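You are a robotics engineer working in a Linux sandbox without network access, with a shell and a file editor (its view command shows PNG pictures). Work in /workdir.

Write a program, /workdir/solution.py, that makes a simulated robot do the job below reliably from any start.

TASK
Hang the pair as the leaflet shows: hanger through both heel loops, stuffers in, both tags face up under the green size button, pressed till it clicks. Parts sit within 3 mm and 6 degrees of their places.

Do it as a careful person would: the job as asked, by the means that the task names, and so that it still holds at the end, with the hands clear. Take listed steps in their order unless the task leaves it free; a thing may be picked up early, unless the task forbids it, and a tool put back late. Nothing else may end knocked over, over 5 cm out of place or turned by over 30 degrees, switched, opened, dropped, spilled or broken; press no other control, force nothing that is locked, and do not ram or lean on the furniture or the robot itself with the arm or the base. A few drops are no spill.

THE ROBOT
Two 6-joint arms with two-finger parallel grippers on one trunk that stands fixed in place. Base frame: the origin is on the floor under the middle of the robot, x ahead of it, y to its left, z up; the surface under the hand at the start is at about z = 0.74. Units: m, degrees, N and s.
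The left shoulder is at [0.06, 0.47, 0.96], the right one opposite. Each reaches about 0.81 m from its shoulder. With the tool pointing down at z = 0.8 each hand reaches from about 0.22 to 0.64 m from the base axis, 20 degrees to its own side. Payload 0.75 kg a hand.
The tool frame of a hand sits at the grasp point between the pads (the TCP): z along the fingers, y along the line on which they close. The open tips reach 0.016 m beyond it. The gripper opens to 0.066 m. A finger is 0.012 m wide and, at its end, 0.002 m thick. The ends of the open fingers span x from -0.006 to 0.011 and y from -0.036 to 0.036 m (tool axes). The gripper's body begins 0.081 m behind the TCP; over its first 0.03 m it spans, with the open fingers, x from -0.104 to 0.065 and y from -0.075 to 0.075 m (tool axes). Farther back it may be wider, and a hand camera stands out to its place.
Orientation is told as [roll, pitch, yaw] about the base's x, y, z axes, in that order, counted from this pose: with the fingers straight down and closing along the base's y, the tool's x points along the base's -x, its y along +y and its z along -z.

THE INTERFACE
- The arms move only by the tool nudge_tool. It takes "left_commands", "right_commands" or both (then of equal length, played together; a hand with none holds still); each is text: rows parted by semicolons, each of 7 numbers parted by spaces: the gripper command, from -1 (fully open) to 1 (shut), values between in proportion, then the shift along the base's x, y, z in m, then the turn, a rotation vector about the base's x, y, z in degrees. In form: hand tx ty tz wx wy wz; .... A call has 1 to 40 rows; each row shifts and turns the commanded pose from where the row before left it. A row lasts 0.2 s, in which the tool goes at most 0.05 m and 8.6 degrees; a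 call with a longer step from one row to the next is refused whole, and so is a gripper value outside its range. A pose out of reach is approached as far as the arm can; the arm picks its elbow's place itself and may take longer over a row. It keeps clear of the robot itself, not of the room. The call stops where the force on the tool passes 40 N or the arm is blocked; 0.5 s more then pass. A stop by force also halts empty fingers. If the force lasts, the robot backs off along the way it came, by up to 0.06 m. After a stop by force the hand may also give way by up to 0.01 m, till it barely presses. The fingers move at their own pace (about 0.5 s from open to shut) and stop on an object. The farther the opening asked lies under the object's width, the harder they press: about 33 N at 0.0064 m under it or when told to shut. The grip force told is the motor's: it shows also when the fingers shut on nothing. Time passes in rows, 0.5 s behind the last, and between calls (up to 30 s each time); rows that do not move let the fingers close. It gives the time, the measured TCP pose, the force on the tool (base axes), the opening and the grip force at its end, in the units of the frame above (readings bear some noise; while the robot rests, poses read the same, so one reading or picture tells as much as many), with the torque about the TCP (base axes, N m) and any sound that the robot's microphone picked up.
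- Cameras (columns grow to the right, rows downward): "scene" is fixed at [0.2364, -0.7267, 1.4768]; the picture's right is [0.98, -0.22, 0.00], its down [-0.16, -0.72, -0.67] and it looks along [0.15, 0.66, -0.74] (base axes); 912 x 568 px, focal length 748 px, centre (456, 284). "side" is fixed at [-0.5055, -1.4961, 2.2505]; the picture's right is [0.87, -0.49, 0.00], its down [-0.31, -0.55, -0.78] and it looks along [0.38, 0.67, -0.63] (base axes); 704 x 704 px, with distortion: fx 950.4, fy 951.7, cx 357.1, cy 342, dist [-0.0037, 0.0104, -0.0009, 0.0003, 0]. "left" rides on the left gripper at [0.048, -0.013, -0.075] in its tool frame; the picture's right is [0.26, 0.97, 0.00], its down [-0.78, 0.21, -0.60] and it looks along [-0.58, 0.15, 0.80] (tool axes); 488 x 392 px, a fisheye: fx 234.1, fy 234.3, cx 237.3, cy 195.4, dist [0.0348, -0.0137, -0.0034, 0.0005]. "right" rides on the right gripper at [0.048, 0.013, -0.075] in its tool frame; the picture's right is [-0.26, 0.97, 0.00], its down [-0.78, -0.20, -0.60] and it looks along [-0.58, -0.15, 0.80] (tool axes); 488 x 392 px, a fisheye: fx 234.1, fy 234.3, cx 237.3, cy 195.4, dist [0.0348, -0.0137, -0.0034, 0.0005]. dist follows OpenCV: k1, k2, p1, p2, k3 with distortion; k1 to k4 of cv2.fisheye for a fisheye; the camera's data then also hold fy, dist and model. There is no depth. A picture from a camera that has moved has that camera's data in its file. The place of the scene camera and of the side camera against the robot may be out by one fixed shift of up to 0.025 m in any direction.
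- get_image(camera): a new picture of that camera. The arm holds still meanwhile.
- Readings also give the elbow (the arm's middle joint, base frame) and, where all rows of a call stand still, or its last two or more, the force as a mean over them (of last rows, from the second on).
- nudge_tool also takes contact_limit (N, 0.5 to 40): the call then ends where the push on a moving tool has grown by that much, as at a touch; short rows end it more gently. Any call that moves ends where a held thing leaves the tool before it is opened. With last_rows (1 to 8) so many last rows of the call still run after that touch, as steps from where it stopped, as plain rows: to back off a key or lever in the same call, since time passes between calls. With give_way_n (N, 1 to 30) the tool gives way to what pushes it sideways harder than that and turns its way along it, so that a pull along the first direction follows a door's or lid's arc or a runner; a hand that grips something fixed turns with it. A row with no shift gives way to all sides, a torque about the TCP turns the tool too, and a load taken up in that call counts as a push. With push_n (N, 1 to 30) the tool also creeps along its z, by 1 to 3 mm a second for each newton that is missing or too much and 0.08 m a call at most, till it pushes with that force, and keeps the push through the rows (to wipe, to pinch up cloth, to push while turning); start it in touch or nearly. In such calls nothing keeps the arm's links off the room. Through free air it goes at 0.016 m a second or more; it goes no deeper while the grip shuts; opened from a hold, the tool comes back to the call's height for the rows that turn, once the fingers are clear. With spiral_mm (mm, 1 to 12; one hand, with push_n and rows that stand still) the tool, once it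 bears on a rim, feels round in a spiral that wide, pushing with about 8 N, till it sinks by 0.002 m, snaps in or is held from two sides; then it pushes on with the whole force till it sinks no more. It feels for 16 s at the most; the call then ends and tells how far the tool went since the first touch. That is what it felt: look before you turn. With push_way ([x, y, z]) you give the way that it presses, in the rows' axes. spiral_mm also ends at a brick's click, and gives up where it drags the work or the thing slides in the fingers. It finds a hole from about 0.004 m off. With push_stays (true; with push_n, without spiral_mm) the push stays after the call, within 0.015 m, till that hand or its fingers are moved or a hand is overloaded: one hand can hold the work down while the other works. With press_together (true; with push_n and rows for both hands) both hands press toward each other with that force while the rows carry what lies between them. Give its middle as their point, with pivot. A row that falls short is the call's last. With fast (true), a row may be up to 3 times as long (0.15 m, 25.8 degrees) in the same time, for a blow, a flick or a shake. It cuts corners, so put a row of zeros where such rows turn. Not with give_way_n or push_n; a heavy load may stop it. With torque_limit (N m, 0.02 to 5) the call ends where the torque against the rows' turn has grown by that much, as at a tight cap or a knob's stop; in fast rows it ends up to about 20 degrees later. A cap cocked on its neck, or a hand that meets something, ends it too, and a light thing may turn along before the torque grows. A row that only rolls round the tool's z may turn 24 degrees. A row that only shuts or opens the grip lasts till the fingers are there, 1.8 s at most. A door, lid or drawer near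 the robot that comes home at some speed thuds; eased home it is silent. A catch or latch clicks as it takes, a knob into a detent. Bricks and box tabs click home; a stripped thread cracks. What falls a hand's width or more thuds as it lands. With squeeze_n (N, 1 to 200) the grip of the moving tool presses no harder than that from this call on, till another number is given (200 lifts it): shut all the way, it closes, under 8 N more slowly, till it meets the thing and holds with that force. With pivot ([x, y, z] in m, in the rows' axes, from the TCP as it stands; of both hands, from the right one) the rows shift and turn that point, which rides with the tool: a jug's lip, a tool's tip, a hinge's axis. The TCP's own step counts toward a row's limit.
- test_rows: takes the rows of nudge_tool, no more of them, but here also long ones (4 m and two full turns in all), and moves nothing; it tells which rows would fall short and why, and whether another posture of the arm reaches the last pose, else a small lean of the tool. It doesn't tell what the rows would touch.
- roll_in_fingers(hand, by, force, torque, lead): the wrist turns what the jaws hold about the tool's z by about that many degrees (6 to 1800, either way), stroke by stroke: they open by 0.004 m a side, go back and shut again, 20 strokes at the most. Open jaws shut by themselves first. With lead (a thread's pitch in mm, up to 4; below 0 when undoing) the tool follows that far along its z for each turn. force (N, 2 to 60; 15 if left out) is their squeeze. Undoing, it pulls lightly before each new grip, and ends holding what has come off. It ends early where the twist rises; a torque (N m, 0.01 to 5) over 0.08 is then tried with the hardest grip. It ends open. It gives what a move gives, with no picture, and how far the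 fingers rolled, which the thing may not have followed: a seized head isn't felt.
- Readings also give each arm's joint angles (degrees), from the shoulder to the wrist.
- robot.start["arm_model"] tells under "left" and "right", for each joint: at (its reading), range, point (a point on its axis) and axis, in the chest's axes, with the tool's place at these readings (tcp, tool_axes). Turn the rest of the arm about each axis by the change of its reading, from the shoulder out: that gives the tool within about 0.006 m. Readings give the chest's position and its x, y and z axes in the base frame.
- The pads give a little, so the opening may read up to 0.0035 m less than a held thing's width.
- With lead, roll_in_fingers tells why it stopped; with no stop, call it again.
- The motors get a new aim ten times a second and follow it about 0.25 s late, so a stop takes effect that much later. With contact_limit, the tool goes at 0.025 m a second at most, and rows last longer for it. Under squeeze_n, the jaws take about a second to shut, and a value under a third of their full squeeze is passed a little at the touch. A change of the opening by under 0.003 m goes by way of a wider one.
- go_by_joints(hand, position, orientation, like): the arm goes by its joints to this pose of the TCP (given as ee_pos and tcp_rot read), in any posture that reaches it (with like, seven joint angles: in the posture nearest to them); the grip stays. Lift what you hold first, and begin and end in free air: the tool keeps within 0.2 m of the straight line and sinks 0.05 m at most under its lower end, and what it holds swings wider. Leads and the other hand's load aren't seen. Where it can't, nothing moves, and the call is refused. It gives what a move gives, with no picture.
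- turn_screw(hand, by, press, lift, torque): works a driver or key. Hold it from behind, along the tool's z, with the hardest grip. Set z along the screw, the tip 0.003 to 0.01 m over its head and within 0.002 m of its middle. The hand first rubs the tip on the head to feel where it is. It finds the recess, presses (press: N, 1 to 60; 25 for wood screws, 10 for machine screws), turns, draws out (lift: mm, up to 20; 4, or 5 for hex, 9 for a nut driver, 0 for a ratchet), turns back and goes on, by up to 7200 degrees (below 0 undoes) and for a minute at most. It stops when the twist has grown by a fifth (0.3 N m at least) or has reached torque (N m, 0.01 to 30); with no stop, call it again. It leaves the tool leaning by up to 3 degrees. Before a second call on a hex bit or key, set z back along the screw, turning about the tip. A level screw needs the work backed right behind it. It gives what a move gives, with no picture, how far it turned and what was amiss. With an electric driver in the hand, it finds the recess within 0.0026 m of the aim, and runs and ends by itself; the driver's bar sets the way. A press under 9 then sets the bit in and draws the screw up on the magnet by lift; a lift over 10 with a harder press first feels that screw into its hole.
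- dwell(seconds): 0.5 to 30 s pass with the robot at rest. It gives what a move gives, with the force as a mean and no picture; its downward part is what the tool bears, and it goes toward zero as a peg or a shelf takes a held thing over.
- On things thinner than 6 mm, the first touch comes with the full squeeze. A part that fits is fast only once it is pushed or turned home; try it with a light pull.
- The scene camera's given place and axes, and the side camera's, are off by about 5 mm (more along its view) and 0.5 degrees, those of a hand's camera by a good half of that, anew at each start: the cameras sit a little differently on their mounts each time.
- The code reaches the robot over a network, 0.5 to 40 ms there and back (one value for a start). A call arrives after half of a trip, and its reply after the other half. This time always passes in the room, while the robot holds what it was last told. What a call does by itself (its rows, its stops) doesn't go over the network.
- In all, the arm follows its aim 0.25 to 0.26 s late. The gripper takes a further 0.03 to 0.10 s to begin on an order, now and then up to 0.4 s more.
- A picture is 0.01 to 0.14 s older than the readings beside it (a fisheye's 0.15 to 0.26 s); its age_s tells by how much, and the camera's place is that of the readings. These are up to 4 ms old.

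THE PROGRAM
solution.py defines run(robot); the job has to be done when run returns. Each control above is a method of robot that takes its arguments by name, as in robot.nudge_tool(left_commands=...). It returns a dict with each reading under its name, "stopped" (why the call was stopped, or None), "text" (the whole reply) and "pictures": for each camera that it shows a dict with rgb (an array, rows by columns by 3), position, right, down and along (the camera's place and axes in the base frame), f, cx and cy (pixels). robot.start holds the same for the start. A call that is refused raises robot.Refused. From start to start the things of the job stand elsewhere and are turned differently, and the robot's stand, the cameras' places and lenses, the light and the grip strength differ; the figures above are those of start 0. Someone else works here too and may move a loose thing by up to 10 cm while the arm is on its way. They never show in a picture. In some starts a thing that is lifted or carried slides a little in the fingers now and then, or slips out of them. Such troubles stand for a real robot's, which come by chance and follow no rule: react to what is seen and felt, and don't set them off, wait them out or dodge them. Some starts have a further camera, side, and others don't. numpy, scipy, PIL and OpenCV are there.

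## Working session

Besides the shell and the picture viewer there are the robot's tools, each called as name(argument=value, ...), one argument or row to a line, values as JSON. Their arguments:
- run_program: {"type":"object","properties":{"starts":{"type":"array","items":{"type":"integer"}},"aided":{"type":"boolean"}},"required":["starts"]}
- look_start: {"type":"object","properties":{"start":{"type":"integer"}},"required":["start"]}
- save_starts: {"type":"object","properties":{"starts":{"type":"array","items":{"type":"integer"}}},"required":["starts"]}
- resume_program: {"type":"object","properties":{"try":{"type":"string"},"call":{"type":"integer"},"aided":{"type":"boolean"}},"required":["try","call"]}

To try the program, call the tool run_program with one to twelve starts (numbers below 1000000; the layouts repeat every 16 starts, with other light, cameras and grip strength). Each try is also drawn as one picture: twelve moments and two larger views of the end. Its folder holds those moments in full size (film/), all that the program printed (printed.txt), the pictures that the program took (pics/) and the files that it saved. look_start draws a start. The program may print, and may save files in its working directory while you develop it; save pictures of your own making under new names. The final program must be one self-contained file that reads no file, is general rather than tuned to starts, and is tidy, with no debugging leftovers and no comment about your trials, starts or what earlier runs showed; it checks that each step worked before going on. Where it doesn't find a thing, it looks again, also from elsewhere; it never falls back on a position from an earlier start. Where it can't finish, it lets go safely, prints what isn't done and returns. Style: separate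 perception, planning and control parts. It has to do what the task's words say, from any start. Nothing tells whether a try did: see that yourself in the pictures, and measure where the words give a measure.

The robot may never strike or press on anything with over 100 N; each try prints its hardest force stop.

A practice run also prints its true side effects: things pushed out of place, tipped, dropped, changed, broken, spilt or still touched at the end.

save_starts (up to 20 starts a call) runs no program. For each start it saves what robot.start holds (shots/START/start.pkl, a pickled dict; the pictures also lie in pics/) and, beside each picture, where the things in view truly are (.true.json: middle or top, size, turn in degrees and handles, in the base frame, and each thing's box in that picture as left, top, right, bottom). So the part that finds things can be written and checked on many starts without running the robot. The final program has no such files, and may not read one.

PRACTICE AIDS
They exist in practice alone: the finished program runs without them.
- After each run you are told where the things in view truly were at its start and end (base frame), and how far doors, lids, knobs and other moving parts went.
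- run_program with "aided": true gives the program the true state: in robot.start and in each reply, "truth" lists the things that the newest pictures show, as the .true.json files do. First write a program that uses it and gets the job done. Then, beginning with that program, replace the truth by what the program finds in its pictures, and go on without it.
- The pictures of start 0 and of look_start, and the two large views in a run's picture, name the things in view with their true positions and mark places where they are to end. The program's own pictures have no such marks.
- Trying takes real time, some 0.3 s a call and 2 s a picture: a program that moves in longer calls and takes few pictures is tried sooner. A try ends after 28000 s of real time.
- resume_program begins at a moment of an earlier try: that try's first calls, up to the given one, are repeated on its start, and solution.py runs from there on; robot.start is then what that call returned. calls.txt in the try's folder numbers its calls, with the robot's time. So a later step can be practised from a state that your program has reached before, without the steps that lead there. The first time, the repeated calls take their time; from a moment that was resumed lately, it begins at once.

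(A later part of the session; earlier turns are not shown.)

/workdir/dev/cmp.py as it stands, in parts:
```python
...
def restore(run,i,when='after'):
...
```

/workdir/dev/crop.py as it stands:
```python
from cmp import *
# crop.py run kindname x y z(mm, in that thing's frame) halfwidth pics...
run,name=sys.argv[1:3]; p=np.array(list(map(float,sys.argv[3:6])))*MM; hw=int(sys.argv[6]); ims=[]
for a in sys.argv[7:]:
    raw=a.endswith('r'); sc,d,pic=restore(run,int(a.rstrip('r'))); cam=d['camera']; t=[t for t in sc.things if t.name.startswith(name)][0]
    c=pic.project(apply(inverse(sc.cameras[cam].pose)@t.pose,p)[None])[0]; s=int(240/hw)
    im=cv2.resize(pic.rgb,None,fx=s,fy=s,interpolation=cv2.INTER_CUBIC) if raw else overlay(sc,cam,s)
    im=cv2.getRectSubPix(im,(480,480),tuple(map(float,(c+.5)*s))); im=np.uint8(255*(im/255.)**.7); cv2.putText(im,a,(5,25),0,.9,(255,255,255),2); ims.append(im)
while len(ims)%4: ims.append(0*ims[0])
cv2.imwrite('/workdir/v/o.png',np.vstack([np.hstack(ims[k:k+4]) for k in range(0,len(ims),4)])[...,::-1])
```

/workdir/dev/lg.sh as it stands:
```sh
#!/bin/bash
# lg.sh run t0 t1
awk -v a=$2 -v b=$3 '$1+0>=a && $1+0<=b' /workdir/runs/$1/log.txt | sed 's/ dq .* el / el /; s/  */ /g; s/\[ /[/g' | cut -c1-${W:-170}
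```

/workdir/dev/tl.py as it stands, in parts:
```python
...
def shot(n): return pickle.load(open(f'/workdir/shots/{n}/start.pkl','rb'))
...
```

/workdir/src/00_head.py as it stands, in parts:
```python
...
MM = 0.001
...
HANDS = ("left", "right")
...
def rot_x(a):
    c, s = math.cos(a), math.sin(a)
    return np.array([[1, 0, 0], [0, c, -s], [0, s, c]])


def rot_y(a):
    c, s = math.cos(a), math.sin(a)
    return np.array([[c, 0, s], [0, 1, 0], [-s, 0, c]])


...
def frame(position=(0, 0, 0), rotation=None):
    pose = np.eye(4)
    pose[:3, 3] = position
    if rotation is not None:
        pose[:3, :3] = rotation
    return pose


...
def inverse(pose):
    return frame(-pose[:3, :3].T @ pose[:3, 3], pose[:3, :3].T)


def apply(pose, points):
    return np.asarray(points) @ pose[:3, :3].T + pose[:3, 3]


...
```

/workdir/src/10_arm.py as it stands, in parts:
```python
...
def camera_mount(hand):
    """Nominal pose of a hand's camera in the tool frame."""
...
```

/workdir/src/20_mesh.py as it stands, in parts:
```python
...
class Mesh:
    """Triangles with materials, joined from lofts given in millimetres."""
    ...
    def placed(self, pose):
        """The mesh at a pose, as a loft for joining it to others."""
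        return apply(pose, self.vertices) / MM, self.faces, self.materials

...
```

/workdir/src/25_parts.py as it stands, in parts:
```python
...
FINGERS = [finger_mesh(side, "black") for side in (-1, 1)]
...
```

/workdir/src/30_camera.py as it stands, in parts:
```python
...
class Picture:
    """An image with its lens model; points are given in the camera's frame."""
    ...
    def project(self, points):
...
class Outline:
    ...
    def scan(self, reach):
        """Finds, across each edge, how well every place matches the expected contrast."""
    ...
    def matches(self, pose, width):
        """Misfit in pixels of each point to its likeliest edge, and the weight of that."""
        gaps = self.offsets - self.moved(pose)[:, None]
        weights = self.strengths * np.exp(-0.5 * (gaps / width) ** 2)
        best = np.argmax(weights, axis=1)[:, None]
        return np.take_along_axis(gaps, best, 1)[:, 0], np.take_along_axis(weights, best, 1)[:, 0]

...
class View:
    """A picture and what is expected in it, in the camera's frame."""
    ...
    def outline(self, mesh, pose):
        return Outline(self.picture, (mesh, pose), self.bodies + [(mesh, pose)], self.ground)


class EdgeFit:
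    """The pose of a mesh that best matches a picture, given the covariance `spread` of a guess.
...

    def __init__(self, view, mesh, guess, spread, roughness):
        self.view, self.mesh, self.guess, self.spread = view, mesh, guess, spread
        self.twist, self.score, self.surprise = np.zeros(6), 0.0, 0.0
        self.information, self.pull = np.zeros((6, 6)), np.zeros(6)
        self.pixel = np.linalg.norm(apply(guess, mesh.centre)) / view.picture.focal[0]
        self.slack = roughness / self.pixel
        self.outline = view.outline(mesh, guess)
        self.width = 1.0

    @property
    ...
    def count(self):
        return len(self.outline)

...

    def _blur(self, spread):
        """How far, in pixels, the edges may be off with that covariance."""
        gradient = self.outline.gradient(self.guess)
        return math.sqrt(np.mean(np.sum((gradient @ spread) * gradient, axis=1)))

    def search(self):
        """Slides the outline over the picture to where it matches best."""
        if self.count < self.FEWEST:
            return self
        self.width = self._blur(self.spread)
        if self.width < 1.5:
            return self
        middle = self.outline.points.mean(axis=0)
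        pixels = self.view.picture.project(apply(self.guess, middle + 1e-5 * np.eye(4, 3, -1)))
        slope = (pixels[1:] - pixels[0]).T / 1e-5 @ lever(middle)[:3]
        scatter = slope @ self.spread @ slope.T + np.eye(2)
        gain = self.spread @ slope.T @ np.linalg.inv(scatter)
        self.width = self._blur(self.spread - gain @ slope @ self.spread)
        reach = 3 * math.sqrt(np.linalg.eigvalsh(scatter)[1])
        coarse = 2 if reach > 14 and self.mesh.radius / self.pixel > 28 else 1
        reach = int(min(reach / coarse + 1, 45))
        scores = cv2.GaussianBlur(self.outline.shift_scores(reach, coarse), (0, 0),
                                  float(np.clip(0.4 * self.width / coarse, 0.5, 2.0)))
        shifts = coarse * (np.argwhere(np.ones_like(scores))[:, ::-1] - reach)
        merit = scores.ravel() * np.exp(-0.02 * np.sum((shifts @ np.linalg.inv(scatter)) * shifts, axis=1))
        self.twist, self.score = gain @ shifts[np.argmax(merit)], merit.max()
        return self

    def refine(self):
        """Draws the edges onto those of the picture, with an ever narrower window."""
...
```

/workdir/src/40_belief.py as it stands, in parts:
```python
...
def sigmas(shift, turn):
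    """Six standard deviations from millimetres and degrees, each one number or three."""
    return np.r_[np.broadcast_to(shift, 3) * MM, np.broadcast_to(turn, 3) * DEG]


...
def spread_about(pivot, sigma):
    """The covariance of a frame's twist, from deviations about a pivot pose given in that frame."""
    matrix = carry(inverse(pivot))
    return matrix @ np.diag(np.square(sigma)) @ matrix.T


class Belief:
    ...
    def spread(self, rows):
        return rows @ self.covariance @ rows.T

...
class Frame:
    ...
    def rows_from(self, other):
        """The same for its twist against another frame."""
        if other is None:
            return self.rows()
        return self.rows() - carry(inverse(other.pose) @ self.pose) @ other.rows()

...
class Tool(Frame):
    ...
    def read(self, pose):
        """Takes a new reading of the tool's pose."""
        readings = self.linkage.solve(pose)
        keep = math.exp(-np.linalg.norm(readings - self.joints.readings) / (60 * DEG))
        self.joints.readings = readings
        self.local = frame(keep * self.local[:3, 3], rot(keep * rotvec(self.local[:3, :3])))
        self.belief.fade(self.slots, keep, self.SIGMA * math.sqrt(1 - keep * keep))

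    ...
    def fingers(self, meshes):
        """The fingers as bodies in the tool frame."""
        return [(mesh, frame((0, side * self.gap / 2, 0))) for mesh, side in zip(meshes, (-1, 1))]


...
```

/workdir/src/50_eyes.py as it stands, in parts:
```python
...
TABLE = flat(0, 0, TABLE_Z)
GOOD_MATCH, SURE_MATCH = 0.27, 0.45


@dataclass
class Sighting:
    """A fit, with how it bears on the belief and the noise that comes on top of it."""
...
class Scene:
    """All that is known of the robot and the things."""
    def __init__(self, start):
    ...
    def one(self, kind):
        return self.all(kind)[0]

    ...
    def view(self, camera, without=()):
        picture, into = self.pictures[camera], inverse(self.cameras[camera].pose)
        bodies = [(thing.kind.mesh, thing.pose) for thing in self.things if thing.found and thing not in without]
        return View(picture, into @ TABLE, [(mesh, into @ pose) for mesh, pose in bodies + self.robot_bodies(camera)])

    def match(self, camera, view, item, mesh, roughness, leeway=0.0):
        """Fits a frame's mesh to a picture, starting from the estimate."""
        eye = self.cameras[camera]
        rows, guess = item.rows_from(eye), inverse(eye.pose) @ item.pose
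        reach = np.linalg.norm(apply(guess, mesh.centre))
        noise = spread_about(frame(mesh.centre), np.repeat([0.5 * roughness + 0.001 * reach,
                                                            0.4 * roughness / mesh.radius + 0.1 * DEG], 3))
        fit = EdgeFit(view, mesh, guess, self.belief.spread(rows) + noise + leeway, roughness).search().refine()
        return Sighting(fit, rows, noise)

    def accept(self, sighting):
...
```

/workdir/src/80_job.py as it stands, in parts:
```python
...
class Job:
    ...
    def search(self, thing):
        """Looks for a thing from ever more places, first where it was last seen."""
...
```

View /workdir/v/o.png

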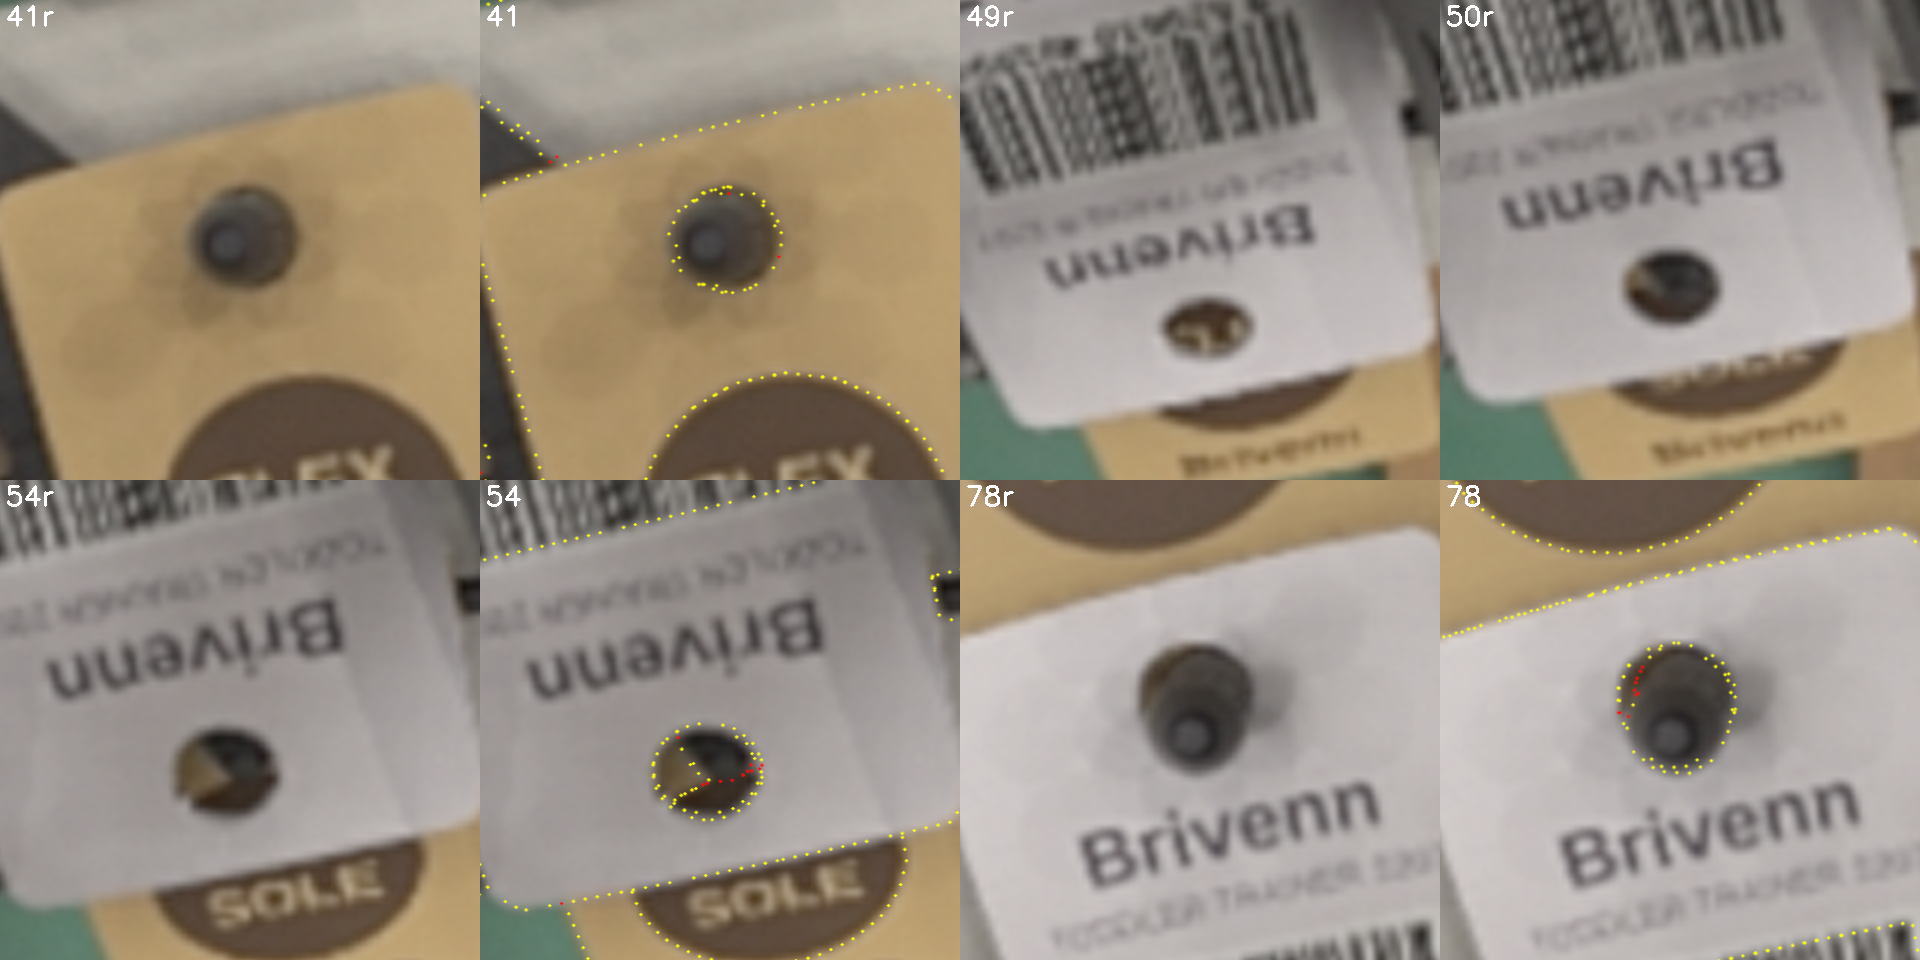

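```bash
cd /workdir/dev; python crop.py 018_start14 green 0 0 8 60 80r 80 81r 81 84r 84 86r 86
```

```text
(no output)
```

View /workdir/v/o.png

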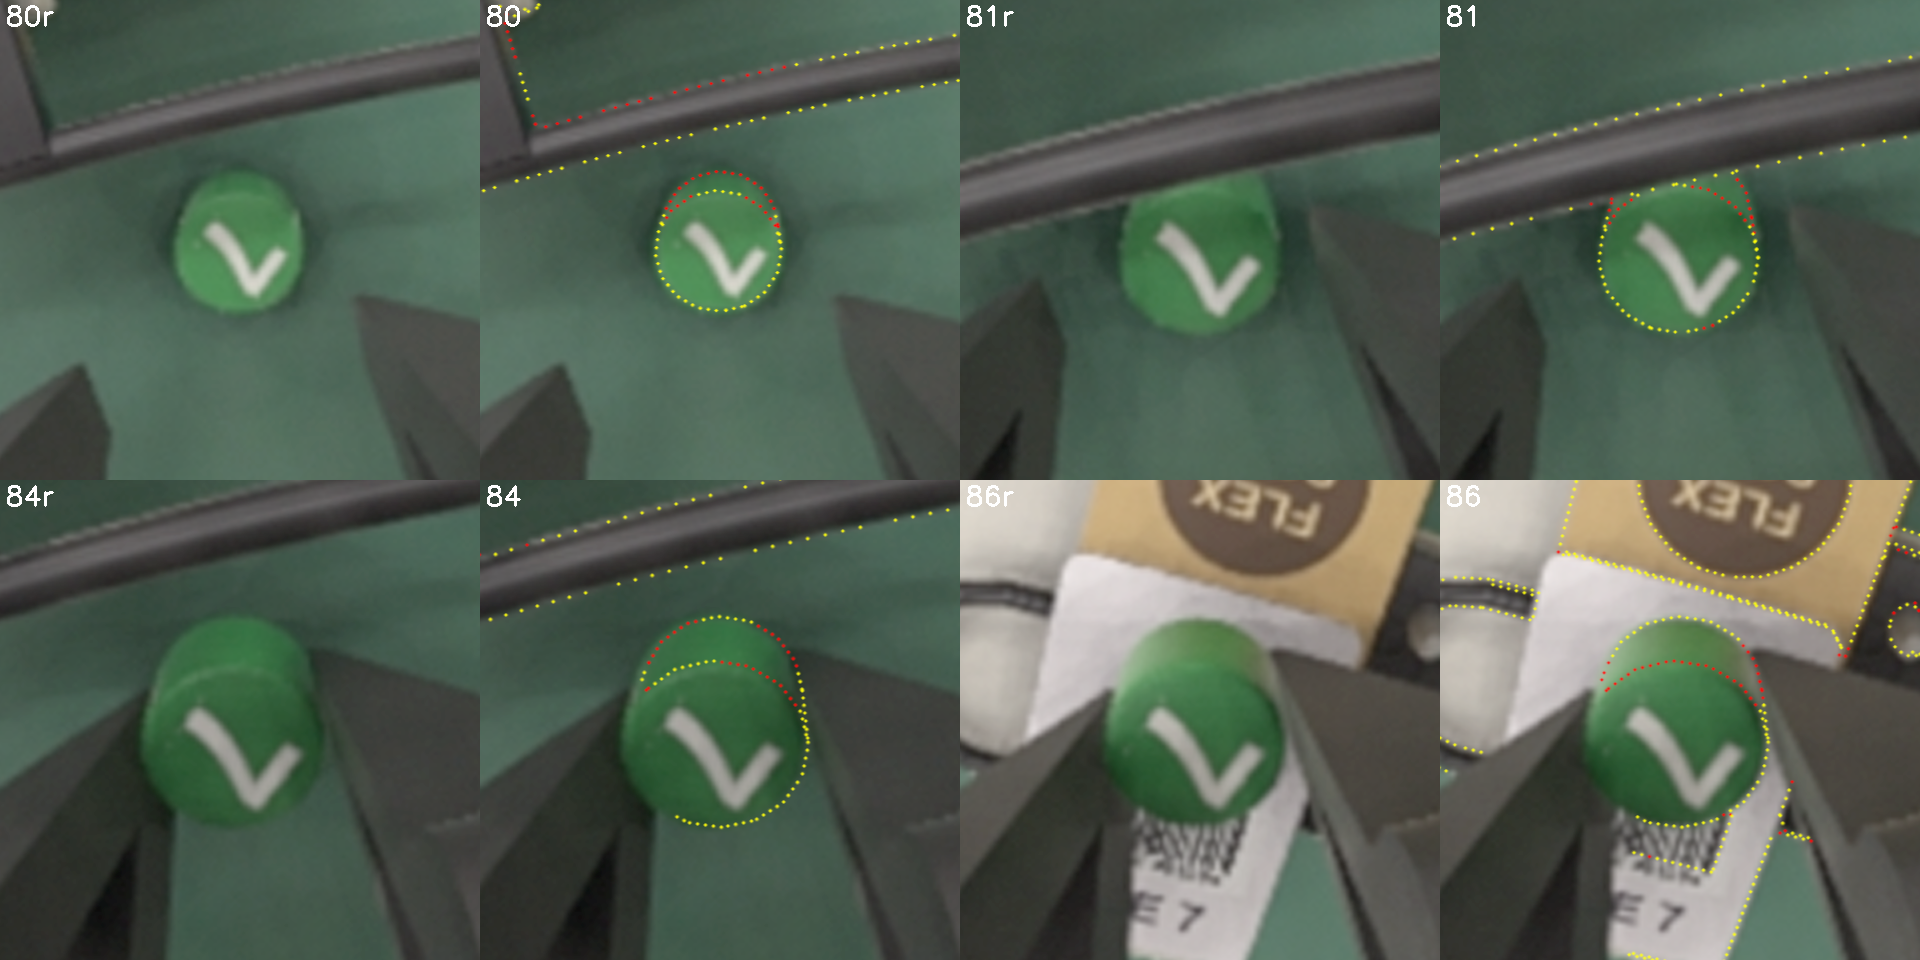

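```bash
cd /workdir/dev; cat > u7.py <<'E'
from cmp import *
run=sys.argv[1]; ims=[]
for i in map(int,sys.argv[2:]):
    sc,d,pic=restore(run,i,'before'); cam=d['camera']; tool=sc.tools[cam]
    mesh = Mesh([m.placed(p) for m, p in tool.fingers(FINGERS)]); view=View(pic,frame((0,0,.3),rot_x(math.pi)@rot_y(.3)),[])
    G=inverse(tool.camera.local); print(i,'gap %.1f'%(tool.gap/MM),'ff',tool.finger_fits,'mount',tool.camera.local[:3,3]/MM, 'sd',np.sqrt(np.diag(sc.belief.spread(tool.rows_from(tool.camera))))[:3]/MM,end=' ')
    f=EdgeFit(view,mesh,G,spread_about(inverse(G),sigmas(3,.25)),.15*MM).search().refine(); print('fresh',inverse(f.pose)[:3,3]/MM,'%.2f'%f.merit,f.count)
    im=np.uint8(255*(cv2.resize(pic.rgb,None,fx=2,fy=2,interpolation=cv2.INTER_CUBIC)/255.)**.7); o=view.outline(mesh,G); o.scan(4); r,wt=o.matches(G,1.3)
    for p,w in zip((o.pixels+.5)*2-.5,wt): cv2.circle(im,(int(p[0]*16),int(p[1]*16)),16,(255,255,0) if w>0.3 else (255,0,0),-1,cv2.LINE_AA,4)
    ims.append(im)
cv2.imwrite('/workdir/v/o.png',np.vstack([np.hstack(ims[:2]),np.hstack(ims[2:4])])[...,::-1])
E
python u7.py 018_start14 31 43 45 80 11 12 13 32 33 44 69 70 81; W=200 ./lg.sh 018_start7 175 187
```

```text
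31 gap 47.9 ff 1 mount [ 50.11  11.13 -76.7 ] sd [0.19 0.19 0.5 ] fresh [ 50.95  12.22 -81.28] 0.11 209
43 gap 48.0 ff 3 mount [ 50.26  11.02 -77.05] sd [0.12 0.11 0.29] fresh [ 52.06  13.26 -81.82] 0.32 208
45 gap 48.0 ff 3 mount [ 50.27  11.04 -77.11] sd [0.12 0.11 0.29] fresh [ 50.48  11.28 -79.46] 0.15 209
80 gap 32.2 ff 4 mount [ 50.36  11.01 -77.39] sd [0.1  0.09 0.24] fresh [ 51.89  13.53 -82.23] 0.58 194
11 gap 20.6 ff 1 mount [ 50.03  11.18 -76.43] sd [0.19 0.19 0.51] fresh [ 51.36  13.49 -81.9 ] 0.35 171
 176.0 mv l n1 3.0mm err [-2.2 1.4 0.4] [0. 0.1 0. ] el 134 F [-2.7, 1.5, -0.4]
 177.2 mv l n1 2.4mm err [-0.6 0. 0.1] [0.1 0.1 0. ] el 134 F [0.6, -1.0, -2.6]
 177.2 pic 52 call 141 left 0.2s res:-0.04/166/0!! gre:-0.24/5/0! *bar:-0.01/260/9!!
 177.2 pic 53 call 142 scene 0.3s res:0.41/196/0 rig:0.57/260/1 jig:0.64/215/0 lef:0.54/260/0 han:0.51/148/0 bar:0.59/96/0 kra:0.47/121/0 stu:0.44/39/0 stu:0.47/43/0 red:0.49/27/0 yel:0.50/27/0 gre:0.
 178.8 mv l n1 1.8mm err [-1.6 0.6 0.2] [-0.1 0. 0.1] el 134 F [-1.6, 1.8, -0.8]
 180.0 mv l n1 1.5mm err [0.7 -0.3 0.1] [-0.1 -0.2 -0. ] el 134 F [3.4, -1.9, 0.3]
 180.0 pic 54 call 145 left 0.2s res:-0.04/213/3!! gre:-0.20/8/0! *bar:-0.01/260/10!!
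 180.0 pic 55 call 146 scene 0.2s res:0.41/196/0 rig:0.57/260/1 jig:0.64/215/0 lef:0.54/260/0 han:0.51/148/0 bar:0.58/94/0 kra:0.47/122/0 stu:0.44/39/0 stu:0.48/43/0 red:0.53/27/0 yel:0.51/27/0 gre:0.
 181.6 mv l n1 2.8mm err [-1.2 0.5 0.4] [-0.1 -0. 0.2] el 133 F [-3.5, 2.3, 1.8]
 181.6 pic 56 call 148 left 0.1s res:-0.04/192/2!! gre:-0.27/4/0! *bar:-0.01/260/11!!
 181.6 pic 57 call 149 scene 0.2s res:0.41/197/0 rig:0.56/260/1 jig:0.64/215/0 lef:0.55/260/0 han:0.52/148/0 bar:0.59/98/0 kra:0.47/122/0 stu:0.44/39/0 stu:0.46/43/0 red:0.51/27/0 yel:0.51/27/0 gre:0.
 181.6 steered [0.94 -0.9 0.43] [0.13 0.15 0.15]
 185.8 shut 4 gap 0.2 7.9
 186.9 SETBACK barcode tag : the grip on the barcode tag is amissTraceback (most recent call last):
  File "/workdir/dev/u7.py", line 4, in <module>
    sc,d,pic=restore(run,i,'before'); cam=d['camera']; tool=sc.tools[cam]
                                                            ~~~~~~~~^^^^^
KeyError: 'scene'
```

View /workdir/v/o.png

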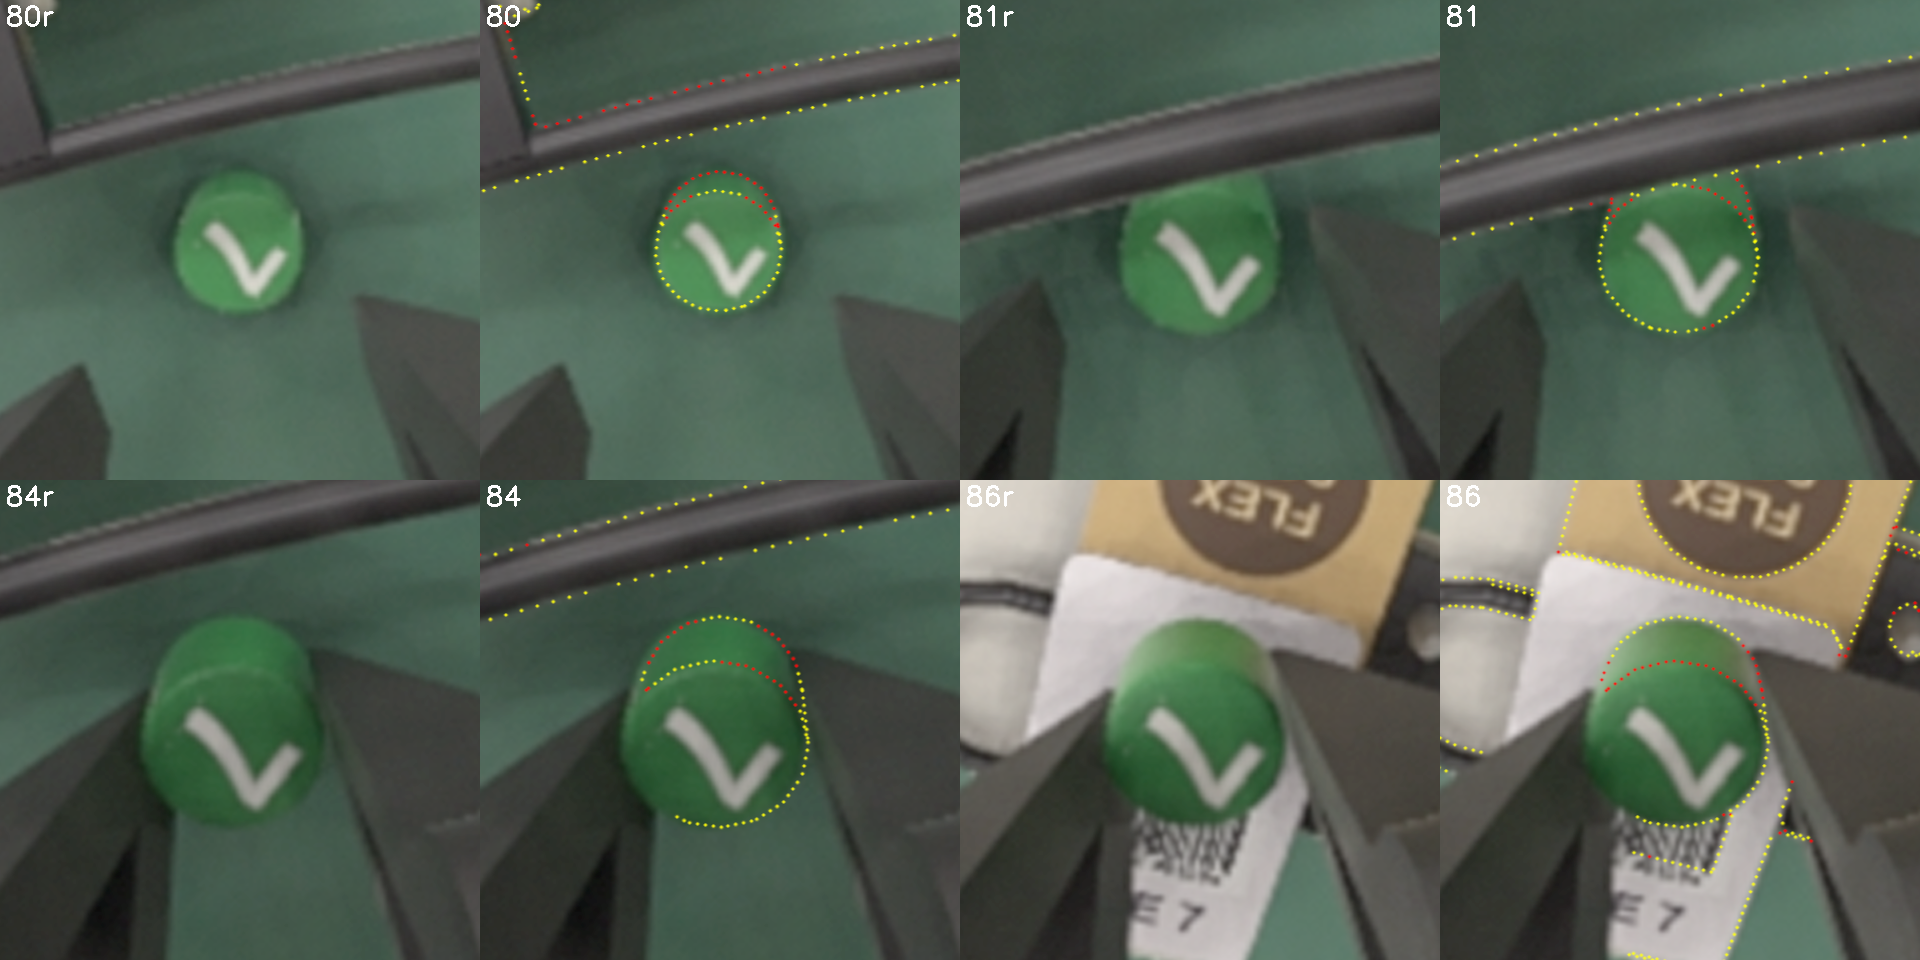

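```bash
cd /workdir; python - <<'E'
def sub(f,a,b,n=1):
    s=open(f).read(); assert s.count(a)>=1,(f,a); open(f,'w').write(s.replace(a,b) if n==0 else s.replace(a,b,n))
f='src/30_camera.py'
sub(f,'''    def __init__(self, view, mesh, guess, spread, roughness):
        self.view, self.mesh, self.guess, self.spread = view, mesh, guess, spread
        self.twist, self.score, self.surprise = np.zeros(6), 0.0, 0.0
''','''    def __init__(self, view, mesh, guess, spread, roughness, start=np.zeros(6)):
        self.view, self.mesh, self.guess, self.spread = view, mesh, guess, spread
        self.twist, self.score, self.surprise = start, 0.0, 0.0
''')
sub(f,'''        self.outline = view.outline(mesh, guess)
        self.width = 1.0
''','''        self.outline = view.outline(mesh, self.pose)
        self.width, self.other_starts = 1.0, []
''')
sub(f,'''    def _blur(self, spread):
        """How far, in pixels, the edges may be off with that covariance."""
        gradient = self.outline.gradient(self.guess)
        return math.sqrt(np.mean(np.sum((gradient @ spread) * gradient, axis=1)))

    def search(self):
        """Slides the outline over the picture to where it matches best."""
        if self.count < self.FEWEST:
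            return self
        self.width = self._blur(self.spread)
        if self.width < 1.5:
            return self
        middle = self.outline.points.mean(axis=0)
        pixels = self.view.picture.project(apply(self.guess, middle + 1e-5 * np.eye(4, 3, -1)))
''','''    def _blurs(self, spread):
        """The main twists of a covariance, and how many pixels the edges move with each."""
        values, vectors = np.linalg.eigh(spread)
        root = vectors * np.sqrt(np.maximum(values, 0))
        _, pixels, ways = np.linalg.svd(self.outline.gradient(self.pose) @ root, full_matrices=False)
        return ways @ root.T, pixels / math.sqrt(self.count)

    def search(self):
        """Slides the outline over the picture to where it matches best, and notes from where
        else to start for the twists that no sliding makes up for."""
        if self.count < self.FEWEST:
            return self
        self.width = np.linalg.norm(self._blurs(self.spread)[1])
        if self.width < 1.5:
            return self
        middle = self.outline.points.mean(axis=0)
        pixels = self.view.picture.project(apply(self.pose, middle + 1e-5 * np.eye(4, 3, -1)))
''')
sub(f,'''        self.width = self._blur(self.spread - gain @ slope @ self.spread)
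''','''        twists, blurs = self._blurs(self.spread - gain @ slope @ self.spread)
        self.width = np.linalg.norm(blurs)
        self.other_starts = [times * twist for times in (1.2, -1.2, 2.4, -2.4)
                             for twist, blur in zip(twists[:2], blurs) if abs(times) * blur > 3.5]
''')
sub(f,'''        self.twist, self.score = gain @ shifts''','''        self.twist, self.score = self.twist + gain @ shifts''')
s=open(f).read()
s=s.rstrip('\n')+'''


def best_fit(view, mesh, guess, spread, roughness):
    """Fits from further starts until one fit is sure."""
    best = EdgeFit(view, mesh, guess, spread, roughness).search().refine()
    for start in list(best.other_starts):
        if best.merit > SURE_MATCH:
            break
        fit = EdgeFit(view, mesh, guess, spread, roughness, start).search().refine()
        best = max(best, fit, key=lambda one: one.merit - 0.003 * one.surprise)
    return best


'''
s=s.replace('''@dataclass
class View:''','''GOOD_MATCH, SURE_MATCH = 0.27, 0.45


@dataclass
class View:''')
open(f,'w').write(s)
f='src/50_eyes.py'
sub(f,'''GOOD_MATCH, SURE_MATCH = 0.27, 0.45
''','')
sub(f,'''        fit = EdgeFit(view, mesh, guess, self.belief.spread(rows) + noise + leeway, roughness).search().refine()
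        return Sighting(fit, rows, noise)
''','''        return Sighting(best_fit(view, mesh, guess, self.belief.spread(rows) + noise + leeway, roughness), rows, noise)
''')
E
cd dev; cat > u8.py <<'E'
from cmp import *
def ff(sc,cam,pic):
    tool=sc.tools[cam]
    mesh = Mesh([m.placed(p) for m, p in tool.fingers(FINGERS)]); view=View(pic,frame((0,0,.3),rot_x(math.pi)@rot_y(.3)),[])
    G=inverse(camera_mount(cam)); out=''
    for fn in (lambda *a:EdgeFit(*a).search().refine(),best_fit):
        t0=time.process_time(); f=fn(view,mesh,G,spread_about(inverse(G),sigmas(3,.25)),.15*MM); out+=' %s %.2f/%d/%.0f'%(np.round((inverse(f.pose)-camera_mount(cam))[:3,3]/MM,1),f.merit,f.count,f.surprise)
    return out
if len(sys.argv)==1:
  for n in range(16):
    s=shot(n); sc=Scene(s); print(n,' | '.join(ff(sc,h,Picture(s['pictures'][h])) for h in HANDS))
else:
  for i in map(int,sys.argv[2:]):
    sc,d,pic=restore(sys.argv[1],i,'before')
    if d['camera'] in HANDS: print(i,'%.0f'%(sc.tools[d['camera']].gap/MM),ff(sc,d['camera'],pic))
E
python u8.py | sed 's/  */ /g'; python u8.py 018_start14 4 5 6 11 13 31 32 33 43 44 45 69 80 81
```

```text
0 [ 1.1 0.4 -2.7] 0.62/209/2 [ 1.1 0.4 -2.7] 0.62/209/2 | [-2.1 0.8 4.9] 0.49/200/4 [-2.1 0.8 4.9] 0.49/200/4
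1 [-1.1 0.6 -2.5] 0.61/206/2 [-1.1 0.6 -2.5] 0.61/206/2 | [ 1.8 -2.1 1.4] 0.59/208/2 [ 1.8 -2.1 1.4] 0.59/208/2
2 [-1.1 0.3 3.5] 0.54/203/3 [-1.1 0.3 3.5] 0.54/203/3 | [-1.4 0.3 0.1] 0.57/206/1 [-1.4 0.3 0.1] 0.57/206/1
3 [-3.5 -3.2 4.6] 0.53/199/6 [-3.5 -3.2 4.6] 0.53/199/6 | [-1.2 0.9 -2.4] 0.53/206/2 [-1.2 0.9 -2.4] 0.53/206/2
4 [2.2 0.8 1.7] 0.59/206/4 [2.2 0.8 1.7] 0.59/206/4 | [ 1.6 0.7 -2.2] 0.56/210/1 [ 1.6 0.7 -2.2] 0.56/210/1
5 [-1.3 0.1 3.3] 0.56/204/3 [-1.3 0.1 3.3] 0.56/204/3 | [-1.7 0.7 2.6] 0.51/202/1 [-1.7 0.7 2.6] 0.51/202/1
6 [-2.3 -0.4 -1.4] 0.60/205/1 [-2.3 -0.4 -1.4] 0.60/205/1 | [-1.4 -1.4 -0.5] 0.66/206/1 [-1.4 -1.4 -0.5] 0.66/206/1
7 [ 0.7 0.8 -2.6] 0.51/206/3 [ 0.7 0.8 -2.6] 0.51/206/3 | [-0.9 -4.1 3.5] 0.50/203/4 [-0.9 -4.1 3.5] 0.50/203/4
8 [ 1. -1.4 -3.4] 0.59/210/4 [ 1. -1.4 -3.4] 0.59/210/4 | [4. 0.6 0.4] 0.57/218/2 [4. 0.6 0.4] 0.57/218/2
9 [ 1.2 -3. 3. ] 0.49/206/2 [ 1.2 -3. 3. ] 0.49/206/2 | [ 4. -0.4 0.7] 0.59/216/2 [ 4. -0.4 0.7] 0.59/216/2
10 [ 3. 0.8 -2.3] 0.38/209/8 [ 4.9 2.5 -8.1] 0.60/212/12 | [-0.6 -1.1 3. ] 0.58/202/2 [-0.6 -1.1 3. ] 0.58/202/2
11 [ 1.5 0.5 -0.6] 0.59/207/3 [ 1.5 0.5 -0.6] 0.59/207/3 | [-1.1 1.6 1.7] 0.58/205/3 [-1.1 1.6 1.7] 0.58/205/3
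12 [-0.3 1.4 -0.4] 0.63/208/4 [-0.3 1.4 -0.4] 0.63/208/4 | [-0.9 -0.1 -0.9] 0.54/206/1 [-0.9 -0.1 -0.9] 0.54/206/1
13 [-1.3 1.3 -0.8] 0.46/207/1 [-1.3 1.3 -0.8] 0.46/207/1 | [ 2.4 -0.4 -3.2] 0.58/213/2 [ 2.4 -0.4 -3.2] 0.58/213/2
14 [-1.7 0.6 2.5] 0.60/206/2 [-1.7 0.6 2.5] 0.60/206/2 | [ 1.9 -1.4 -0.8] 0.36/208/16 [ 3.7 2.3 -7.2] 0.57/214/9
15 [-2.1 2.4 3.8] 0.51/204/3 [-2.1 2.4 3.8] 0.51/204/3 | [ 1. -2. 2.4] 0.61/207/3 [ 1. -2. 2.4] 0.61/207/3
4 21  [ 2.1  1.8 -3.7] 0.45/184/4 [ 3.1  1.9 -7. ] 0.50/183/8
5 21  [0.8 1.2 0.2] 0.29/190/2 [ 3.1  1.8 -7.1] 0.45/181/9
6 21  [0.4 1.  0.8] 0.25/190/1 [ 3.1  1.8 -7.1] 0.41/180/9
11 21  [ 1.2  1.4 -1.4] 0.29/190/2 [ 3.2  2.  -7.2] 0.41/180/8
13 21  [ 1.8  1.7 -2.9] 0.43/184/3 [ 3.2  2.  -7.1] 0.51/181/8
31 48  [ 1.9 -0.3 -2. ] 0.25/205/9 [ 3.7  2.3 -7.1] 0.36/206/9
32 48  [ 1.8 -0.3 -1.8] 0.23/206/6 [ 3.7  2.3 -6.9] 0.30/206/8
33 48  [ 1.7 -0.3 -1.1] 0.21/206/6 [ 3.7  2.4 -7. ] 0.28/206/8
43 48  [ 1.5  0.1 -1.6] 0.23/205/3 [ 3.6  2.3 -6.9] 0.36/207/8
44 48  [ 1.2  0.6 -4.8] 0.21/205/4 [ 3.7  2.3 -7.4] 0.32/207/9
45 48  [ 1.4  0.7 -4.1] 0.20/207/3 [ 3.6  2.3 -7.1] 0.26/207/8
69 47  [ 3.4  2.1 -6.4] 0.41/205/8 [ 3.4  2.1 -6.4] 0.41/204/8
80 32  [ 2.5  1.9 -3.1] 0.22/196/3 [ 3.6  2.4 -7.2] 0.60/187/9
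81 32  [ 2.7  0.7 -4.6] 0.38/194/8 [ 3.6  2.3 -7.2] 0.55/188/8
```

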